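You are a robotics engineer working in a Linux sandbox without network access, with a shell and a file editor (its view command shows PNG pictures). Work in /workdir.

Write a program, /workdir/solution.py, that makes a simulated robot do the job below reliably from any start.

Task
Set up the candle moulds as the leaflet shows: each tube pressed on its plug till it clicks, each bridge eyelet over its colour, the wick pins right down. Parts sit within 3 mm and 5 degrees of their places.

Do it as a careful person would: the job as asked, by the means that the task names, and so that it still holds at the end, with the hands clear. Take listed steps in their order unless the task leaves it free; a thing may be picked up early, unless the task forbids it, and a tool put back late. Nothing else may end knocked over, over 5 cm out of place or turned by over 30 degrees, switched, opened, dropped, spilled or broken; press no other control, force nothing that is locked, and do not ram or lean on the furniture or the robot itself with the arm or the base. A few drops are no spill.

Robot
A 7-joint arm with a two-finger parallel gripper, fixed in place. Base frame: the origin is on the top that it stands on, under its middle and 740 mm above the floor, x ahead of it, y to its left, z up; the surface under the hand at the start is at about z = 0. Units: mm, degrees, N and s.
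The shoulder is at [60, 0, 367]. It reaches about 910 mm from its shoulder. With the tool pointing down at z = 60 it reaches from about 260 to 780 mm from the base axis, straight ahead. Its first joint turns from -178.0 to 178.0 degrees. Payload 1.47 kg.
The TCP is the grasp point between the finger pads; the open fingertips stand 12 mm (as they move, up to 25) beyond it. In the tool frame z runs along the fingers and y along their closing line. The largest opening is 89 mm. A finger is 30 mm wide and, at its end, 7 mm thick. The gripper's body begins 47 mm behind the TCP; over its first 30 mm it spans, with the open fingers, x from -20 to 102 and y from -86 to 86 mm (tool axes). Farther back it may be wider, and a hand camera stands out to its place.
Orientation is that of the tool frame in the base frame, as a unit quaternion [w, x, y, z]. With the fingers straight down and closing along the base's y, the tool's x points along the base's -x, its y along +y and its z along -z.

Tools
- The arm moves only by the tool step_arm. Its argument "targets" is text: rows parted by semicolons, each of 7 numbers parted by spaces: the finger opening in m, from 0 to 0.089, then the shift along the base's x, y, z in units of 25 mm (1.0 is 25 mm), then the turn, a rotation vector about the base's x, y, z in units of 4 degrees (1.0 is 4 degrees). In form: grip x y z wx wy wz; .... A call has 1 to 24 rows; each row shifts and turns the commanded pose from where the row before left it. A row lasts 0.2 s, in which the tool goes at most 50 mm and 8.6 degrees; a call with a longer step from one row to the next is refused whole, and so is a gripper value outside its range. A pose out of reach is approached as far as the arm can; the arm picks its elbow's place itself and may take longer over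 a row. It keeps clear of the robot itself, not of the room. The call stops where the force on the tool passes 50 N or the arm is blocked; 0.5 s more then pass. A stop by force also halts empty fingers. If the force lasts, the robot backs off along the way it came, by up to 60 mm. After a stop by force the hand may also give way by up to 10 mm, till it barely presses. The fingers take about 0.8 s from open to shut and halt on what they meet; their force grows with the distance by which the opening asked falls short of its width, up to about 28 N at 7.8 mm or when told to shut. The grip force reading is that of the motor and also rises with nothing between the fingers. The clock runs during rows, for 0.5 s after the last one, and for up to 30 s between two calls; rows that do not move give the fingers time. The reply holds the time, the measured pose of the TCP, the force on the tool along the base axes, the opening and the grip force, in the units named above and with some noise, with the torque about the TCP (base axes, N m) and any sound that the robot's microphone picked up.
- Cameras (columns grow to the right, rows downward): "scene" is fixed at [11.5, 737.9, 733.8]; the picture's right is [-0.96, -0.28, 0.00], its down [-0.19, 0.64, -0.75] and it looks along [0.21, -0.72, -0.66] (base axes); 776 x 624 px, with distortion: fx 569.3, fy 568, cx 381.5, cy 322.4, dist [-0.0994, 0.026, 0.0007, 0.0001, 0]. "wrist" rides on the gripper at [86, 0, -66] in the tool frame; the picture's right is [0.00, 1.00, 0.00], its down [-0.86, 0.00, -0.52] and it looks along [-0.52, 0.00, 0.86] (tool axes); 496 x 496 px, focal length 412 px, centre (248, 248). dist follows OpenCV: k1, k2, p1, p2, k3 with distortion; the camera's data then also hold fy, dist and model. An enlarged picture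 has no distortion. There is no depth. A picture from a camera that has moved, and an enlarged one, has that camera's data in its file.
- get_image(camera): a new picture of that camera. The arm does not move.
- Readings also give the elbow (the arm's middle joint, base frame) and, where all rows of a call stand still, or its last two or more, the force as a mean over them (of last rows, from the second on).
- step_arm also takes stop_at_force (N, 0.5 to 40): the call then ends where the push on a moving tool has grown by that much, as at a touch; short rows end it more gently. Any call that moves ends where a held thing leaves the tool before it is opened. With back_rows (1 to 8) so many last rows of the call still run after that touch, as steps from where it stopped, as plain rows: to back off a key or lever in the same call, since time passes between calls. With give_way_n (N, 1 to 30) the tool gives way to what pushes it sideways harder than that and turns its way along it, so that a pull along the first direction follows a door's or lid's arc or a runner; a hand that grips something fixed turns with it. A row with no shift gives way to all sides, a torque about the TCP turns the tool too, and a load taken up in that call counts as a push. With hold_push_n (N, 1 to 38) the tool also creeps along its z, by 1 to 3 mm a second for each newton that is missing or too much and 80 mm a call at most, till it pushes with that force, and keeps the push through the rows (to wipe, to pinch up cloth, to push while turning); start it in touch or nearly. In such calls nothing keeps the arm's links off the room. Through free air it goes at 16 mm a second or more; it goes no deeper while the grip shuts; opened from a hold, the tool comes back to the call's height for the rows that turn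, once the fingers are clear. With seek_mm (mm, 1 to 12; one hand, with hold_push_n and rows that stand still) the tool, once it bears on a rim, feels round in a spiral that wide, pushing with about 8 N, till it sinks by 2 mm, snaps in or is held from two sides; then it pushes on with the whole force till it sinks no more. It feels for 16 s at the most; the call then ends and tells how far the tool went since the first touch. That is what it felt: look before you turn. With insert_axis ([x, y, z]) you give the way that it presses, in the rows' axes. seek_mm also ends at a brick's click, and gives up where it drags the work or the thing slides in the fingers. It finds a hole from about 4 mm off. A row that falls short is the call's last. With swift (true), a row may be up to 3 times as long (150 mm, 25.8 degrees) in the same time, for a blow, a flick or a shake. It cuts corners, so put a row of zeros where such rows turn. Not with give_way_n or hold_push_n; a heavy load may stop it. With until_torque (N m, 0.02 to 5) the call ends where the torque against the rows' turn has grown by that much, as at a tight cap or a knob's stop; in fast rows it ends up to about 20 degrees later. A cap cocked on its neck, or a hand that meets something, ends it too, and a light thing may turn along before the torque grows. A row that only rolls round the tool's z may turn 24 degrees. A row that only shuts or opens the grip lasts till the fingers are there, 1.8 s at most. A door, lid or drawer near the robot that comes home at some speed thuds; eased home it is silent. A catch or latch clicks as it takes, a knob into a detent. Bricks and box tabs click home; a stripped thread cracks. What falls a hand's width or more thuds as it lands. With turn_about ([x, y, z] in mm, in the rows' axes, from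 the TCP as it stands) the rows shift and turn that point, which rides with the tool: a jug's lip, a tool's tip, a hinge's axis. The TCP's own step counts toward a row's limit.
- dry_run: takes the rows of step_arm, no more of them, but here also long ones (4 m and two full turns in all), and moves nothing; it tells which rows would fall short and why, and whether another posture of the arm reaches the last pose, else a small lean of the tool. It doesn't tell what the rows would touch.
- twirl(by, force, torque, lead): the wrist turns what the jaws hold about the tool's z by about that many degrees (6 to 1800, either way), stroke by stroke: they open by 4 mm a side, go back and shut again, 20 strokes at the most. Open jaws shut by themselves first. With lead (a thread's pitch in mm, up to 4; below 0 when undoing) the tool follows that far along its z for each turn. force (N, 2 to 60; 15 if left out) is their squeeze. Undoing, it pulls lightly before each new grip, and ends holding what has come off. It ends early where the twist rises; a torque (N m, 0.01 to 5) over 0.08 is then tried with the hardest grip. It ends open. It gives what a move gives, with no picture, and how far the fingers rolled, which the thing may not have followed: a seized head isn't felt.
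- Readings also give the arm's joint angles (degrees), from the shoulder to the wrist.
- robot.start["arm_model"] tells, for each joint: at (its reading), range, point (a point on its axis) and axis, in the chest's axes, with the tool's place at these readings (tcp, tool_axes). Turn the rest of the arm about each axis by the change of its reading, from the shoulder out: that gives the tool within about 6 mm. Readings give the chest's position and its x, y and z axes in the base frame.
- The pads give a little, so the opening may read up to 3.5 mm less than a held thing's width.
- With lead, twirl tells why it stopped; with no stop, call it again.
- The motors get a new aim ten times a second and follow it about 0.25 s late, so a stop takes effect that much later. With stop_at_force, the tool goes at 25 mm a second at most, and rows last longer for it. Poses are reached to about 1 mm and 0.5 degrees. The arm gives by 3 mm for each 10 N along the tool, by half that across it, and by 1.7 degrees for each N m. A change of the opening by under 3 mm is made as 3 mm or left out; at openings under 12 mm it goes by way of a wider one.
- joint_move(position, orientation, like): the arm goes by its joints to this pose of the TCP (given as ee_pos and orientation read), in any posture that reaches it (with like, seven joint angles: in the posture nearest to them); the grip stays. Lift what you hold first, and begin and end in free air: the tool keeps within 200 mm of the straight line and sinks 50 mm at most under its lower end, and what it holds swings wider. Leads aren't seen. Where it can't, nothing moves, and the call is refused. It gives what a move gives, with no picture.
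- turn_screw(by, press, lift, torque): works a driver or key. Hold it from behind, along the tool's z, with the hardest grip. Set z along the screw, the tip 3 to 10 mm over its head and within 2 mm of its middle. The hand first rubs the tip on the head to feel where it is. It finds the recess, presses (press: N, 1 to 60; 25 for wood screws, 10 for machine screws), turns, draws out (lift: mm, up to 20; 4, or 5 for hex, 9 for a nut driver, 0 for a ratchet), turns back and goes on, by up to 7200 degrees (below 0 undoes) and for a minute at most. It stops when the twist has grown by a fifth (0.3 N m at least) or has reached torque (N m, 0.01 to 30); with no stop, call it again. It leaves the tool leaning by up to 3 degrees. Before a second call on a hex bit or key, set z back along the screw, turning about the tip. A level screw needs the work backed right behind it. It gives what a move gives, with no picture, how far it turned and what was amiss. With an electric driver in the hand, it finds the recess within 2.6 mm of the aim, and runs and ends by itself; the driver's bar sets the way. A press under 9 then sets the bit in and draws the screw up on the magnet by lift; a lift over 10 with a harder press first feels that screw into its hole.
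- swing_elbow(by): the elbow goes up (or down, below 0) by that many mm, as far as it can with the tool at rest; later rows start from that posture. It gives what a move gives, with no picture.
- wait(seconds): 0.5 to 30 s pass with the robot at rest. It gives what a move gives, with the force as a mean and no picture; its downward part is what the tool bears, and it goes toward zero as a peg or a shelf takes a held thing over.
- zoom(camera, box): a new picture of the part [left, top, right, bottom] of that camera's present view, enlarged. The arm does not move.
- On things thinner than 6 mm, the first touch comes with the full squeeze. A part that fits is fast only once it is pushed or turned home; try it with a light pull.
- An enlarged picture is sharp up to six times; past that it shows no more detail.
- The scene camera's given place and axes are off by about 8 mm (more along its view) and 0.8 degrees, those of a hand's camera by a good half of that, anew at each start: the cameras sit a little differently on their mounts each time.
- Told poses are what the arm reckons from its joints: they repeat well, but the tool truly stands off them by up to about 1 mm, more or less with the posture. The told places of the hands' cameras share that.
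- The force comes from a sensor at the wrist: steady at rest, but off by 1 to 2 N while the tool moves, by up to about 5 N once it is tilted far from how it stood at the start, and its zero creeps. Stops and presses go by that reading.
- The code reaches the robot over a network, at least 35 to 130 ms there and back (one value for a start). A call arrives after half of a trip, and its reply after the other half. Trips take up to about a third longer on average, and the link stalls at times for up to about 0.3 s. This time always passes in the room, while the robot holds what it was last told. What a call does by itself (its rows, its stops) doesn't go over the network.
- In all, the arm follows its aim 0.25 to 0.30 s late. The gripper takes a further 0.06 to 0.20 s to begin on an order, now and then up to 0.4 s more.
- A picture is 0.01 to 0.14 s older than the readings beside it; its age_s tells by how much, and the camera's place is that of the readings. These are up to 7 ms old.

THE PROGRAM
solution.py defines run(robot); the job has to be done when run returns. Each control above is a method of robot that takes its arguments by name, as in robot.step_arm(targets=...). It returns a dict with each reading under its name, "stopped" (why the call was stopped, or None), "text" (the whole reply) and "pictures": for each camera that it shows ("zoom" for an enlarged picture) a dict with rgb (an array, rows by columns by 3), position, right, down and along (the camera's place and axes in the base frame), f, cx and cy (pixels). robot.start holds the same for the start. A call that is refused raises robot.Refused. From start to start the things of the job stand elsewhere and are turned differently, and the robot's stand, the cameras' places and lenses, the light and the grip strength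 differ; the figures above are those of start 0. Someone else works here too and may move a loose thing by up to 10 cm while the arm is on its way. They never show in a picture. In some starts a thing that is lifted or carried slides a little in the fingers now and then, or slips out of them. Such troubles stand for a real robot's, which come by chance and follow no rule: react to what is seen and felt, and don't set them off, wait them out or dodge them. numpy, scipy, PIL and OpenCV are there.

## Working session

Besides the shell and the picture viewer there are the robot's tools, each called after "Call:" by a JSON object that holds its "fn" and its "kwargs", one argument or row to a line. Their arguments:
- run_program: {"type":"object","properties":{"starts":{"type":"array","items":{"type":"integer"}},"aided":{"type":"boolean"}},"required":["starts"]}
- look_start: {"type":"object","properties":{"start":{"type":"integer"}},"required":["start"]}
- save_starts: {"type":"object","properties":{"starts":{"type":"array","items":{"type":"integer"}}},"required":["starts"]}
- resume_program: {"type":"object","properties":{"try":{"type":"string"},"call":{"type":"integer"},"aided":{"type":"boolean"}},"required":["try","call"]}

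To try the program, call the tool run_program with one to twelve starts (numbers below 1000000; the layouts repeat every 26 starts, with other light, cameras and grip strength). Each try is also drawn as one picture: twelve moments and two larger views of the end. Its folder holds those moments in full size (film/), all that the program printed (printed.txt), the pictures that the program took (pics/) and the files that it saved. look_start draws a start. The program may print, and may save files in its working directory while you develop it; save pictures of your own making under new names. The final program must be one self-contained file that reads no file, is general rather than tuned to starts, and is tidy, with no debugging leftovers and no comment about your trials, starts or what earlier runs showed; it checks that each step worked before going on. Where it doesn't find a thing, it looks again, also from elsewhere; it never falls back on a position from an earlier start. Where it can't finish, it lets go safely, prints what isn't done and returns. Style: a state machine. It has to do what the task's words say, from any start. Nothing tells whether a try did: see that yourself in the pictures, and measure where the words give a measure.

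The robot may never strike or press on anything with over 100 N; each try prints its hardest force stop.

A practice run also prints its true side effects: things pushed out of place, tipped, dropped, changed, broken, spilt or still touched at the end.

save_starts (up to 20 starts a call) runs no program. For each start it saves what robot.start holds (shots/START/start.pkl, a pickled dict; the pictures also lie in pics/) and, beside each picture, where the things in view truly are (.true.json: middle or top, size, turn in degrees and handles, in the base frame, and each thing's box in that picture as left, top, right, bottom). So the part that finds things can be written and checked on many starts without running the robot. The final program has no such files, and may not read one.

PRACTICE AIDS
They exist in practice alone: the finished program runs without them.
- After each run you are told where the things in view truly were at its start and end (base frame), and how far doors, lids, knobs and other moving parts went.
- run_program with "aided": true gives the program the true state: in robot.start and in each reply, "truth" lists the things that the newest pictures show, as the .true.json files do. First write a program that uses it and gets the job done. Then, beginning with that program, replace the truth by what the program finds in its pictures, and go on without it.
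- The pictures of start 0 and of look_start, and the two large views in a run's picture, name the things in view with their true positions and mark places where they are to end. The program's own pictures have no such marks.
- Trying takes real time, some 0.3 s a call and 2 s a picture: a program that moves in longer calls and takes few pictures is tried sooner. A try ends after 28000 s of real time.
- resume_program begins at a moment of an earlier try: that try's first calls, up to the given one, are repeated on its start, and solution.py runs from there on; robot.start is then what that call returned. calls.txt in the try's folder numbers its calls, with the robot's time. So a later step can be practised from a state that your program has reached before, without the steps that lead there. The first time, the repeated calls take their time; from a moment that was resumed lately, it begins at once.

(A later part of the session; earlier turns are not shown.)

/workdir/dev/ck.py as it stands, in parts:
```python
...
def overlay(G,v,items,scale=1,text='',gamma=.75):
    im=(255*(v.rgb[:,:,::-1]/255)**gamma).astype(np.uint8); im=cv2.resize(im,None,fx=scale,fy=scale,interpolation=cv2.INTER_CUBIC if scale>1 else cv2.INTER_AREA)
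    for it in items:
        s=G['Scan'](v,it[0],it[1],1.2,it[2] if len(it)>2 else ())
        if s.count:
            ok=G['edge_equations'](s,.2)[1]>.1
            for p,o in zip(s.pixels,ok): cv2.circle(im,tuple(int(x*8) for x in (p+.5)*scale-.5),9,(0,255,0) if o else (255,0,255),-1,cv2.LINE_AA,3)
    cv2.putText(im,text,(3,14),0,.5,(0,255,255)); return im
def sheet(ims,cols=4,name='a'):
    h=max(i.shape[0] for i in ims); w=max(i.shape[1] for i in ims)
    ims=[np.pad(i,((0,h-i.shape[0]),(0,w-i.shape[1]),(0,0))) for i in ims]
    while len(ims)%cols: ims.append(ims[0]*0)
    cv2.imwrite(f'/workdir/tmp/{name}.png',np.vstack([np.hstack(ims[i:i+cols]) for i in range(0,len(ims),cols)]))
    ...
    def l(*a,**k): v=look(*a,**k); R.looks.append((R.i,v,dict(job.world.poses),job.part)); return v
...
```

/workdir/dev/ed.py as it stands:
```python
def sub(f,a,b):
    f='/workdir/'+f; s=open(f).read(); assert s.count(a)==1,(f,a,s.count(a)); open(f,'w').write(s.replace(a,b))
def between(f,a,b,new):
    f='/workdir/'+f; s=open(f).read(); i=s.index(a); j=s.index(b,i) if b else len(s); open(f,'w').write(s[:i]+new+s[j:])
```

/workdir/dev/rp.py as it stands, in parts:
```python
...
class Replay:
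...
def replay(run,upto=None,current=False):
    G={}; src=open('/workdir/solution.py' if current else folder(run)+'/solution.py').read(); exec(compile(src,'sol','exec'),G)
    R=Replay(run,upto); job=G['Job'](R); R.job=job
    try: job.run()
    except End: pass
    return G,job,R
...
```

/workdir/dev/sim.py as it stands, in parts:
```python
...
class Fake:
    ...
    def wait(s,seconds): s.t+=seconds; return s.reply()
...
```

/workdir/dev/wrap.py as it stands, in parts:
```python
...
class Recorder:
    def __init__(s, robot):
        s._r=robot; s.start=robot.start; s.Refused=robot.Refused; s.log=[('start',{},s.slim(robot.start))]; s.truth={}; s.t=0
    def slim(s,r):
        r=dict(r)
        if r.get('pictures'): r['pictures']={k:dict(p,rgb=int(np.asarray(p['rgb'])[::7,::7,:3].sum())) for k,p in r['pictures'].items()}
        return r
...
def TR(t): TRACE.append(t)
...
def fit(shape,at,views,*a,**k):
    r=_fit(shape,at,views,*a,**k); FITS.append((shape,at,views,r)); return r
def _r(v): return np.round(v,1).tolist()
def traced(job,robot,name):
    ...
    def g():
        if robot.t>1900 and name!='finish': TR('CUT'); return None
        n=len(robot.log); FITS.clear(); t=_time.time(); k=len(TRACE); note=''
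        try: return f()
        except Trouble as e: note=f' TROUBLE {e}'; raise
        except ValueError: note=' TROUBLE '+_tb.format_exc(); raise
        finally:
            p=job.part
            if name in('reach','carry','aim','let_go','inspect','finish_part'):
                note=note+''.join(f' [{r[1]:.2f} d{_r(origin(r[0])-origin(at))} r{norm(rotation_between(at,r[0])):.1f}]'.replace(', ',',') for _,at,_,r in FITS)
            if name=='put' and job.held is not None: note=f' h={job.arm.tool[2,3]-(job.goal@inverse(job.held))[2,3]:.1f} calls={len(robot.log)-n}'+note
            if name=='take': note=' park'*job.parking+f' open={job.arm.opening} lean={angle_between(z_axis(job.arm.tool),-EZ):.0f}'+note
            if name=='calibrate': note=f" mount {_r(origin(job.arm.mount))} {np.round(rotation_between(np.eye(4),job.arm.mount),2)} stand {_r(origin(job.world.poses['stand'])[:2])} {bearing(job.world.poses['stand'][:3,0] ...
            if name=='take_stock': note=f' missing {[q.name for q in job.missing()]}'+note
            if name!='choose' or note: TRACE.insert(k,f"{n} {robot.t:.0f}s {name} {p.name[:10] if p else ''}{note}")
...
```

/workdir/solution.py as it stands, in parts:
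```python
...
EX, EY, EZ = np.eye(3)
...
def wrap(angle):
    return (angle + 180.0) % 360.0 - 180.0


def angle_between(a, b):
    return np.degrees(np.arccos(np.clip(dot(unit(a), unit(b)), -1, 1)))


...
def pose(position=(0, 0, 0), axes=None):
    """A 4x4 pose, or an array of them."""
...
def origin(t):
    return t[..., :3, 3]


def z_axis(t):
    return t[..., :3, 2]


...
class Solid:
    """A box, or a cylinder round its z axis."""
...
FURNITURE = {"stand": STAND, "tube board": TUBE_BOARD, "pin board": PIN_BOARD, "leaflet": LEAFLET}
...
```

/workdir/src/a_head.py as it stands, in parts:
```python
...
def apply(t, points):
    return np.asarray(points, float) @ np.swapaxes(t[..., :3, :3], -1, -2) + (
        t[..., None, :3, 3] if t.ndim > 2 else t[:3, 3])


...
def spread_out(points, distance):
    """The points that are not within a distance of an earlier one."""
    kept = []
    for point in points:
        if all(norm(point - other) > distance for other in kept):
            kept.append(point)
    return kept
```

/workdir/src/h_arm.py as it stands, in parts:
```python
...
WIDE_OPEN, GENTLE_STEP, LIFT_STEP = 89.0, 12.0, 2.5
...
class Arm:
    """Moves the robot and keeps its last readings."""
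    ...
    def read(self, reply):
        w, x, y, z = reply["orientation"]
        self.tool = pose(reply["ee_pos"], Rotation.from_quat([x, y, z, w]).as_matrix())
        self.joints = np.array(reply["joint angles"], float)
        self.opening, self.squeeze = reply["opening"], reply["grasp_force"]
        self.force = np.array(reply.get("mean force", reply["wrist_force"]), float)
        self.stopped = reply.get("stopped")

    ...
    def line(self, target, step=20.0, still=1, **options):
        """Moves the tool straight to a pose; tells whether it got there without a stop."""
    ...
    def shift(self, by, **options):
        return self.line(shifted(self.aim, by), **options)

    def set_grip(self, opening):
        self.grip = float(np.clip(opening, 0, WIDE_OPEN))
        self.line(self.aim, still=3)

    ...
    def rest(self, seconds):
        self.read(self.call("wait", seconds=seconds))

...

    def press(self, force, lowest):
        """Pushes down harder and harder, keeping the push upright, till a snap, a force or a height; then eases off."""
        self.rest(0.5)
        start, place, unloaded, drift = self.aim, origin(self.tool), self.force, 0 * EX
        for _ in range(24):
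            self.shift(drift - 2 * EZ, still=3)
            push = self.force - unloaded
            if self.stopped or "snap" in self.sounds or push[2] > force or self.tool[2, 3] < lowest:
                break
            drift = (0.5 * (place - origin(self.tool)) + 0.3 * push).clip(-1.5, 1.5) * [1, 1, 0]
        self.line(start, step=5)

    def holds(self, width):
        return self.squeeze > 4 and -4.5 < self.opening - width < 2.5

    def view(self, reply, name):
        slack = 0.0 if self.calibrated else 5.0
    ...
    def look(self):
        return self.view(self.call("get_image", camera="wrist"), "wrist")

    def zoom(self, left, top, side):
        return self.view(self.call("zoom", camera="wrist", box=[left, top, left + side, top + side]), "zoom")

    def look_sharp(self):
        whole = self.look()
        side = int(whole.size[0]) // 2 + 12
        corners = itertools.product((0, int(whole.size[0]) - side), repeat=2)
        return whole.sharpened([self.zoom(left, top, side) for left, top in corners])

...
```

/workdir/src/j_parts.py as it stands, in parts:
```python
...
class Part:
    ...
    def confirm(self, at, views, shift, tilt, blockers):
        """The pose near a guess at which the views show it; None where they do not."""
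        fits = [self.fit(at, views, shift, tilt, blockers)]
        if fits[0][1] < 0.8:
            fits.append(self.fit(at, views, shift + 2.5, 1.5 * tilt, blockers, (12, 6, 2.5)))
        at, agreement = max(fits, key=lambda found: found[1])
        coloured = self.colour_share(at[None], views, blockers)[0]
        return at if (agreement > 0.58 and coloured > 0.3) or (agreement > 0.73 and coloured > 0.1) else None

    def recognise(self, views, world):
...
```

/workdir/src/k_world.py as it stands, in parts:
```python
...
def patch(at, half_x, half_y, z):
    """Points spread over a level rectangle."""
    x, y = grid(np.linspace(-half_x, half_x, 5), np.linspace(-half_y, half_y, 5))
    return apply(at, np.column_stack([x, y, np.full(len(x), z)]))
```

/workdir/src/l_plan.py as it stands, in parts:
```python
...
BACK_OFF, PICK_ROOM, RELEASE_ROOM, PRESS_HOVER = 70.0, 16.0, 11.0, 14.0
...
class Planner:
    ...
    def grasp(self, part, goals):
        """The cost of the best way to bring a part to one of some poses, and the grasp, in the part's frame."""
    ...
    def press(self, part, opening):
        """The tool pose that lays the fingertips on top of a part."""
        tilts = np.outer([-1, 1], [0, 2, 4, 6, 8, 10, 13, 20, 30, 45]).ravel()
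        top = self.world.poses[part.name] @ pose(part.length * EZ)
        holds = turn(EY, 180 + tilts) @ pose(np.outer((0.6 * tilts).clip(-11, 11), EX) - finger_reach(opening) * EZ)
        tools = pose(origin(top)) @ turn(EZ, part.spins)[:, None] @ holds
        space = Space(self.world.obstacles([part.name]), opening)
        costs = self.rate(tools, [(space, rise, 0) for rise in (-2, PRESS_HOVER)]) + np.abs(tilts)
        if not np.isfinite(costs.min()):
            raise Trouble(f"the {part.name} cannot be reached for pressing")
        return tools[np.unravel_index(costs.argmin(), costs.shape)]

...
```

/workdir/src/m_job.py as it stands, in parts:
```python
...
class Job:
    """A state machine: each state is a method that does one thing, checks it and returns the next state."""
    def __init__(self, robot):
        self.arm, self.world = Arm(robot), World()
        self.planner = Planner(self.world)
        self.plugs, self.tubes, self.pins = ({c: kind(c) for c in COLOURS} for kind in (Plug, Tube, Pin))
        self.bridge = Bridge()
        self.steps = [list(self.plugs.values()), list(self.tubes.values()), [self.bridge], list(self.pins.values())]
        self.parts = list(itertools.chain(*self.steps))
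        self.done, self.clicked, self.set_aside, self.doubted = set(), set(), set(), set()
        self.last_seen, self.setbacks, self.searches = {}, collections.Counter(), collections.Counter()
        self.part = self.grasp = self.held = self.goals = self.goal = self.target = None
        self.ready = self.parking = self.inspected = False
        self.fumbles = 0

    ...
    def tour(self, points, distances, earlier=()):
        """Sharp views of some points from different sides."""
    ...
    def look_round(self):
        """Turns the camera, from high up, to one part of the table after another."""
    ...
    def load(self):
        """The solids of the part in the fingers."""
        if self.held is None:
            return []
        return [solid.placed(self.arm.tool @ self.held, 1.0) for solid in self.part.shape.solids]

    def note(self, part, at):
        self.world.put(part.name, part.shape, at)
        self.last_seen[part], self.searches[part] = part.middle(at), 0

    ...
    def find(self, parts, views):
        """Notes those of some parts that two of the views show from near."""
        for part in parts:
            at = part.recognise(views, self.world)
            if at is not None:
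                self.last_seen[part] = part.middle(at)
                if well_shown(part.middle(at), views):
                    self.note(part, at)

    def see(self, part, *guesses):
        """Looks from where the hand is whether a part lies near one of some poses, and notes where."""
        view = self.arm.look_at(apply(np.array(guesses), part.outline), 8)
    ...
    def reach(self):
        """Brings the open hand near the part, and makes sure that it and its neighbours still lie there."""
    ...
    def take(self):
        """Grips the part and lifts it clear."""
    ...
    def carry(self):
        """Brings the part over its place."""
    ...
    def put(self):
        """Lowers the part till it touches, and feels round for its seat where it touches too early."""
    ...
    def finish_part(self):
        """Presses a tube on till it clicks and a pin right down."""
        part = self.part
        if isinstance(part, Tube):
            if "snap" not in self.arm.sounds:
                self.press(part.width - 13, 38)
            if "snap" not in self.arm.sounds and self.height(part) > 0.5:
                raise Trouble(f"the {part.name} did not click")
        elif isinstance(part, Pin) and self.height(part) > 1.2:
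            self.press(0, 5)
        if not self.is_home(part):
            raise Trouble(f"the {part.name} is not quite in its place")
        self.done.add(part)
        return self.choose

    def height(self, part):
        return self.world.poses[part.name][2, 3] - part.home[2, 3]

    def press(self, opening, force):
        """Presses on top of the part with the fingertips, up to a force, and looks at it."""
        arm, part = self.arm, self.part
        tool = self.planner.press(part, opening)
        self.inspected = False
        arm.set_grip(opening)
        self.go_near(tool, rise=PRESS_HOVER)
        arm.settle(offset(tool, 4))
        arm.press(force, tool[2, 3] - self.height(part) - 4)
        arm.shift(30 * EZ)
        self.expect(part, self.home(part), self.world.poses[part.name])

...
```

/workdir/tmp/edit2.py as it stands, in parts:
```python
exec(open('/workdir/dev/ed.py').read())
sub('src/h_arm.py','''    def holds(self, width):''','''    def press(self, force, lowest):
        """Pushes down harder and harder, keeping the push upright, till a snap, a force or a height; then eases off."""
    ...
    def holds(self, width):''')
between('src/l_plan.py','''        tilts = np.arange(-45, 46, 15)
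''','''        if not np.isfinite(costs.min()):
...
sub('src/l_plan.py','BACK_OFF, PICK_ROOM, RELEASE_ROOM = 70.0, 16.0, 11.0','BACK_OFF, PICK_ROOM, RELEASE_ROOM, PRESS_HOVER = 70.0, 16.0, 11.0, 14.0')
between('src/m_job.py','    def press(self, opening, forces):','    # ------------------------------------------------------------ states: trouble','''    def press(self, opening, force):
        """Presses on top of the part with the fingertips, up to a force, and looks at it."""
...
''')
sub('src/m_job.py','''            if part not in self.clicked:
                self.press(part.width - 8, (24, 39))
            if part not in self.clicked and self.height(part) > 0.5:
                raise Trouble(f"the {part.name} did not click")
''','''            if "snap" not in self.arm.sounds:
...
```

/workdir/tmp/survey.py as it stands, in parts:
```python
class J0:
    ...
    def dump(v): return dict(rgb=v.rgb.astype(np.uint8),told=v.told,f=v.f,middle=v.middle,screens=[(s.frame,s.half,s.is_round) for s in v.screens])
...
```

```bash
cd /workdir; cat > tmp/edit3.py <<'E'
exec(open('/workdir/dev/ed.py').read())
between('src/h_arm.py','    def press(self, force, lowest):','    def holds(','''    def press(self, force, lowest):
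        """Pushes down harder and harder, keeping the push upright, till a snap, a force or a height; then eases off."""
        self.rest(0.5)
        start, place, unloaded, drift, self.sounds = self.aim, origin(self.tool), self.force, 0 * EX, ""
        for _ in range(24):
            self.shift(drift - 2 * EZ, still=3)
            push = self.force - unloaded
            if self.stopped or "snap" in self.sounds or push[2] > force:
                break
            if self.tool[2, 3] < lowest:
                self.set_grip(self.grip + 10 * np.sign(self.opening - self.grip))
                break
            drift = (0.5 * (place - origin(self.tool)) + 0.3 * push).clip(-1.5, 1.5) * [1, 1, 0]
        self.line(start, step=5)

''')
sub('src/l_plan.py','[0, 2, 4, 6, 8, 10, 13, 20, 30, 45]','[0, 1, 2, 3, 4, 6, 9, 15, 30]')
sub('src/l_plan.py','+ np.abs(tilts)\n','+ np.abs(tilts) ** 1.7\n')
sub('src/m_job.py','''            if "snap" not in self.arm.sounds:
                self.press(part.width - 13, 38)
            if "snap" not in self.arm.sounds and self.height(part) > 0.5:
''','''            if part not in self.clicked:
                self.press(part.width - 12, 38)
            if part not in self.clicked and self.height(part) > 0.9:
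''')
sub('src/m_job.py','''        arm.press(force, tool[2, 3] - self.height(part) - 4)
''','''        arm.press(force, tool[2, 3] - self.height(part) - 2)
        self.listen()
''')
sub('src/m_job.py','''    def height(self, part):''','''    def listen(self):
        if "snap" in self.arm.sounds:
            self.clicked.add(self.part)

    def height(self, part):''')
sub('src/m_job.py','''        self.note(part, at)
        arm.set_grip(part.width + RELEASE_ROOM)
''','''        self.note(part, at)
        self.listen()
        arm.set_grip(part.width + RELEASE_ROOM)
''')
E
python tmp/edit3.py
cat > dev/snap.py <<'E'
"""python dev/snap.py run upto : replay a try (with its own solution.py) through call `upto` and store the job's knowledge in tmp/snap.pkl (for dev/cont.py)"""
import sys; sys.path.insert(0,'/workdir/dev')
from rp import *
G,job,R=replay(sys.argv[1],int(sys.argv[2])+1)
w=job.world; N=lambda s:[p.name for p in s]
pickle.dump(dict(poses=dict(w.poses),clutter=[(s.frame,s.half,s.is_round) for s in w.clutter],spots=w.bare_spots,mount=job.arm.mount,done=N(job.done),clicked=N(job.clicked),set_aside=N(job.set_aside),
  last={p.name:v for p,v in job.last_seen.items()},part=job.part and job.part.name,held=job.held,goals=job.goals,grip=job.arm.grip,parking=job.parking),open('/workdir/tmp/snap.pkl','wb'))
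print(N(job.done),job.part and job.part.name,job.held is not None,list(w.poses))
E
cat > dev/cont.py <<'E'
def _load(job):
    d=_pickle.load(open('/workdir/tmp/snap.pkl','rb')); P={p.name:p for p in job.parts}; w=job.world
    fix=lambda t: pose(origin(t),Rotation.from_matrix(t[:3,:3]).as_matrix())
    for n,at in d['poses'].items(): w.put(n,FURNITURE.get(n) or P[n].shape,fix(at))
    w.clutter=[Solid(*s) for s in d['clutter']]; w.bare_spots=d['spots']; job.arm.mount=d['mount']; job.arm.calibrated=job.ready=True; job.arm.grip=d['grip']
    job.done,job.clicked,job.set_aside=({P[n] for n in d[k]} for k in('done','clicked','set_aside')); job.last_seen={P[n]:v for n,v in d['last'].items()}
    job.part=P.get(d['part']); job.held=d['held']; job.goals=d['goals']; job.parking=d['parking']
    return P
def _survey(job):
    job.arm.rest(0.5); job.arm.aim=job.arm.tool
    P=_load(job)
    if 'hook' in globals(): return hook(job,P)
    return job.choose if job.held is None else job.get_free
Job.survey=_survey
E
python - <<'E'
s=open('/workdir/dev/wrap.py').read()
s=s.replace("s.start=robot.start;","s.start=robot.start if 'ee_pos' in robot.start else robot.wait(seconds=0.5);").replace("s.slim(robot.start))]","s.slim(s.start))]")
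s=s.replace("FITS.append((shape,at,views,r))","FITS.append((shape,at,None,r))").replace("robot.t>1900","robot.t>2600")
s=s.replace("""            if name=='take': note""","""            if name=='finish_part' and len(robot.log)>n: note=f' F={max(r.get("mean force",[0,0,0])[2] for _,_,r in robot.log[n:]):.0f} lean={angle_between(z_axis(job.arm.tool),-EZ):.0f} q5={job.arm.joints[4]:.0f}'+note
            if name=='take': note""")
open('/workdir/dev/wrap.py','w').write(s)
E
cat dev/build.py; python dev/snap.py 029_start2 451; python dev/build.py dev/wrap.py dev/cont.py
```

```text
import glob,sys
src=''.join(open(n).read() for n in sorted(glob.glob('/workdir/src/*.py')))
for extra in sys.argv[1:]: src+='\n\n'+open(extra).read()
compile(src,'solution.py','exec')
open('/workdir/solution.py','w').write(src); print(len(src.splitlines()),'lines')
Setback: the teal tube is not where it should be
['yellow tube', 'red tube', 'teal plug', 'red plug', 'yellow plug'] teal tube False ['stand', 'tube board', 'pin board', 'leaflet', 'pin for the red mould', 'pin for the yellow mould', 'pin for the teal mould', 'bridge', 'red plug', 'yellow plug', 'teal plug', 'red tube', 'yellow tube', 'teal tube']
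2229 lines
```

Call:
{"fn": "resume_program", "kwargs": {
  "try": "029_start2",
  "call": 451,
  "aided": true
}}

```text
start 2: the program ran to its end; ended at 1163 s after 284 calls; force stops 0; side effects: none; picture: runs/032_start2/film.png
truly, at the start (base frame, mm): candle mould stand middle [268.0, 87.0, 62.0], turned -109.0 degrees; red mould plug middle [145.0, 335.0, 19.0], turned -144.0 degrees; wick pin middle [225.0, -151.0, 63.0], turned -90.0 degrees; yellow mould plug middle [224.0, 313.0, 19.0], turned 74.0 degrees; wick pin middle [225.0, -211.0, 63.0], turned -90.0 degrees; teal mould plug middle [313.0, 311.0, 19.0], turned -87.0 degrees; wick pin middle [225.0, -271.0, 63.0], turned -90.0 degrees; slim mould tube middle [159.0, 393.0, 43.0], turned -87.0 degrees; middle mould tube middle [234.0, 397.0, 43.0], turned -87.0 degrees; stout mould tube middle [309.0, 401.0, 43.0], turned -87.0 degrees; leaflet middle [493.0, 142.0, 133.0], turned -90.0 degrees; tube board middle [241.0, 352.0, 4.0], turned -87.0 degrees
truly, at the end (base frame, mm): candle mould stand middle [268.0, 87.0, 62.0], turned -109.0 degrees; red mould plug middle [291.0, 153.0, 31.0], turned 167.0 degrees; wick pin middle [292.0, 153.0, 80.0], turned -94.0 degrees; yellow mould plug middle [270.0, 93.0, 31.0], turned 69.0 degrees; wick pin middle [271.0, 93.0, 80.0], turned -94.0 degrees; teal mould plug middle [247.0, 24.0, 31.0], turned 88.0 degrees; wick pin middle [248.0, 25.0, 80.0], turned -19.0 degrees; pin bridge middle [269.0, 87.0, 113.0], turned -109.0 degrees; slim mould tube middle [291.0, 153.0, 69.0], turned 120.0 degrees; middle mould tube middle [270.0, 93.0, 69.0], turned -77.0 degrees; stout mould tube middle [247.0, 24.0, 69.0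], turned -168.0 degrees; tube board middle [241.0, 352.0, 4.0], turned -87.0 degrees; leaflet middle [493.0, 142.0, 133.0], turned -90.0 degrees
The candle moulds are set up.
```

```bash
cd /workdir; cut -c1-200 runs/032_start2/trace.txt | head -50
```

```text
1 733s survey teal tube
2 767s finish_part teal tube F=31 lean=0 q5=146 [0.97 d[0.4,-0.4,0.6] r0.1]
  !22 heard snap F=[-4.1, 1.0, 36.0]
  !23 step_arm stopped: stopped in row 4: the held thing left the tool; the commanded pose is now the measured one
26 784s reach bridge [0.96 d[0.6,0.3,0.9] r1.9]
37 805s take bridge open=20.4 lean=15
48 870s carry bridge [0.95 d[0.5,-0.8,-0.3] r0.1]
88 870s aim bridge [0.95 d[1.6,-0.2,0.9] r0.6]
93 886s put bridge h=0.5 calls=9
102 889s let_go bridge [0.92 d[0.7,-0.5,0.4] r0.1]
105 889s finish_part bridge
105 904s reach pin for th [0.89 d[-0.1,-0.5,0.8] r0.4]
111 921s take pin for th open=15.0 lean=1
120 943s carry pin for th [0.88 d[-0.6,-0.6,-0.2] r0.0]
137 943s aim pin for th [0.96 d[0.6,-0.2,-0.3] r0.3]
138 958s put pin for th h=-0.0 calls=7
145 961s let_go pin for th [0.87 d[0.2,-0.7,-0.2] r0.2]
148 961s finish_part pin for th
148 976s reach pin for th [0.88 d[-1.5,-0.8,0.9] r0.8]
157 998s take pin for th open=15.0 lean=1
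169 1021s carry pin for th [0.91 d[-0.6,-0.7,0.1] r0.0]
187 1021s aim pin for th [0.95 d[-0.4,0.8,-1.1] r0.2]
188 1039s put pin for th h=-0.9 calls=10
198 1043s let_go pin for th [0.85 d[0.5,-0.2,-0.4] r0.1]
201 1043s finish_part pin for th
201 1058s reach pin for th [0.94 d[-0.6,-0.3,1.4] r0.5]
211 1080s take pin for th open=15.0 lean=16
223 1105s carry pin for th [0.83 d[0.0,-1.1,-0.1] r0.1]
243 1105s aim pin for th [0.95 d[0.5,-0.6,-0.8] r0.7]
244 1133s put pin for th h=-0.2 calls=13
257 1136s let_go pin for th [0.84 d[0.5,-0.9,0.5] r1.0]
260 1136s finish_part pin for th
260 1158s inspect pin for th [0.77 d[-0.2,-0.4,-0.0] r0.1] [0.64 d[0.4,-0.2,-1.0] r1.1] [0.64 d[0.4,-0.1,-1.0] r1.1] [0.73 d[-1.6,0.1,-0.2] r1.0] [0.73 d[-2.6,0.2,-0.2] r1.5] [0.76 d[-1.6,-0.1,-0.3] r
284 1163s finish pin for th
FINAL  red:0,0 yel:0,0 tea:1,0 sli:0,0 mid:0,0 sto:1,0 pin:1,0 pin:1,-1 pin:1,-1 pin:2,-1
end 1163s real 515s calls 285
```

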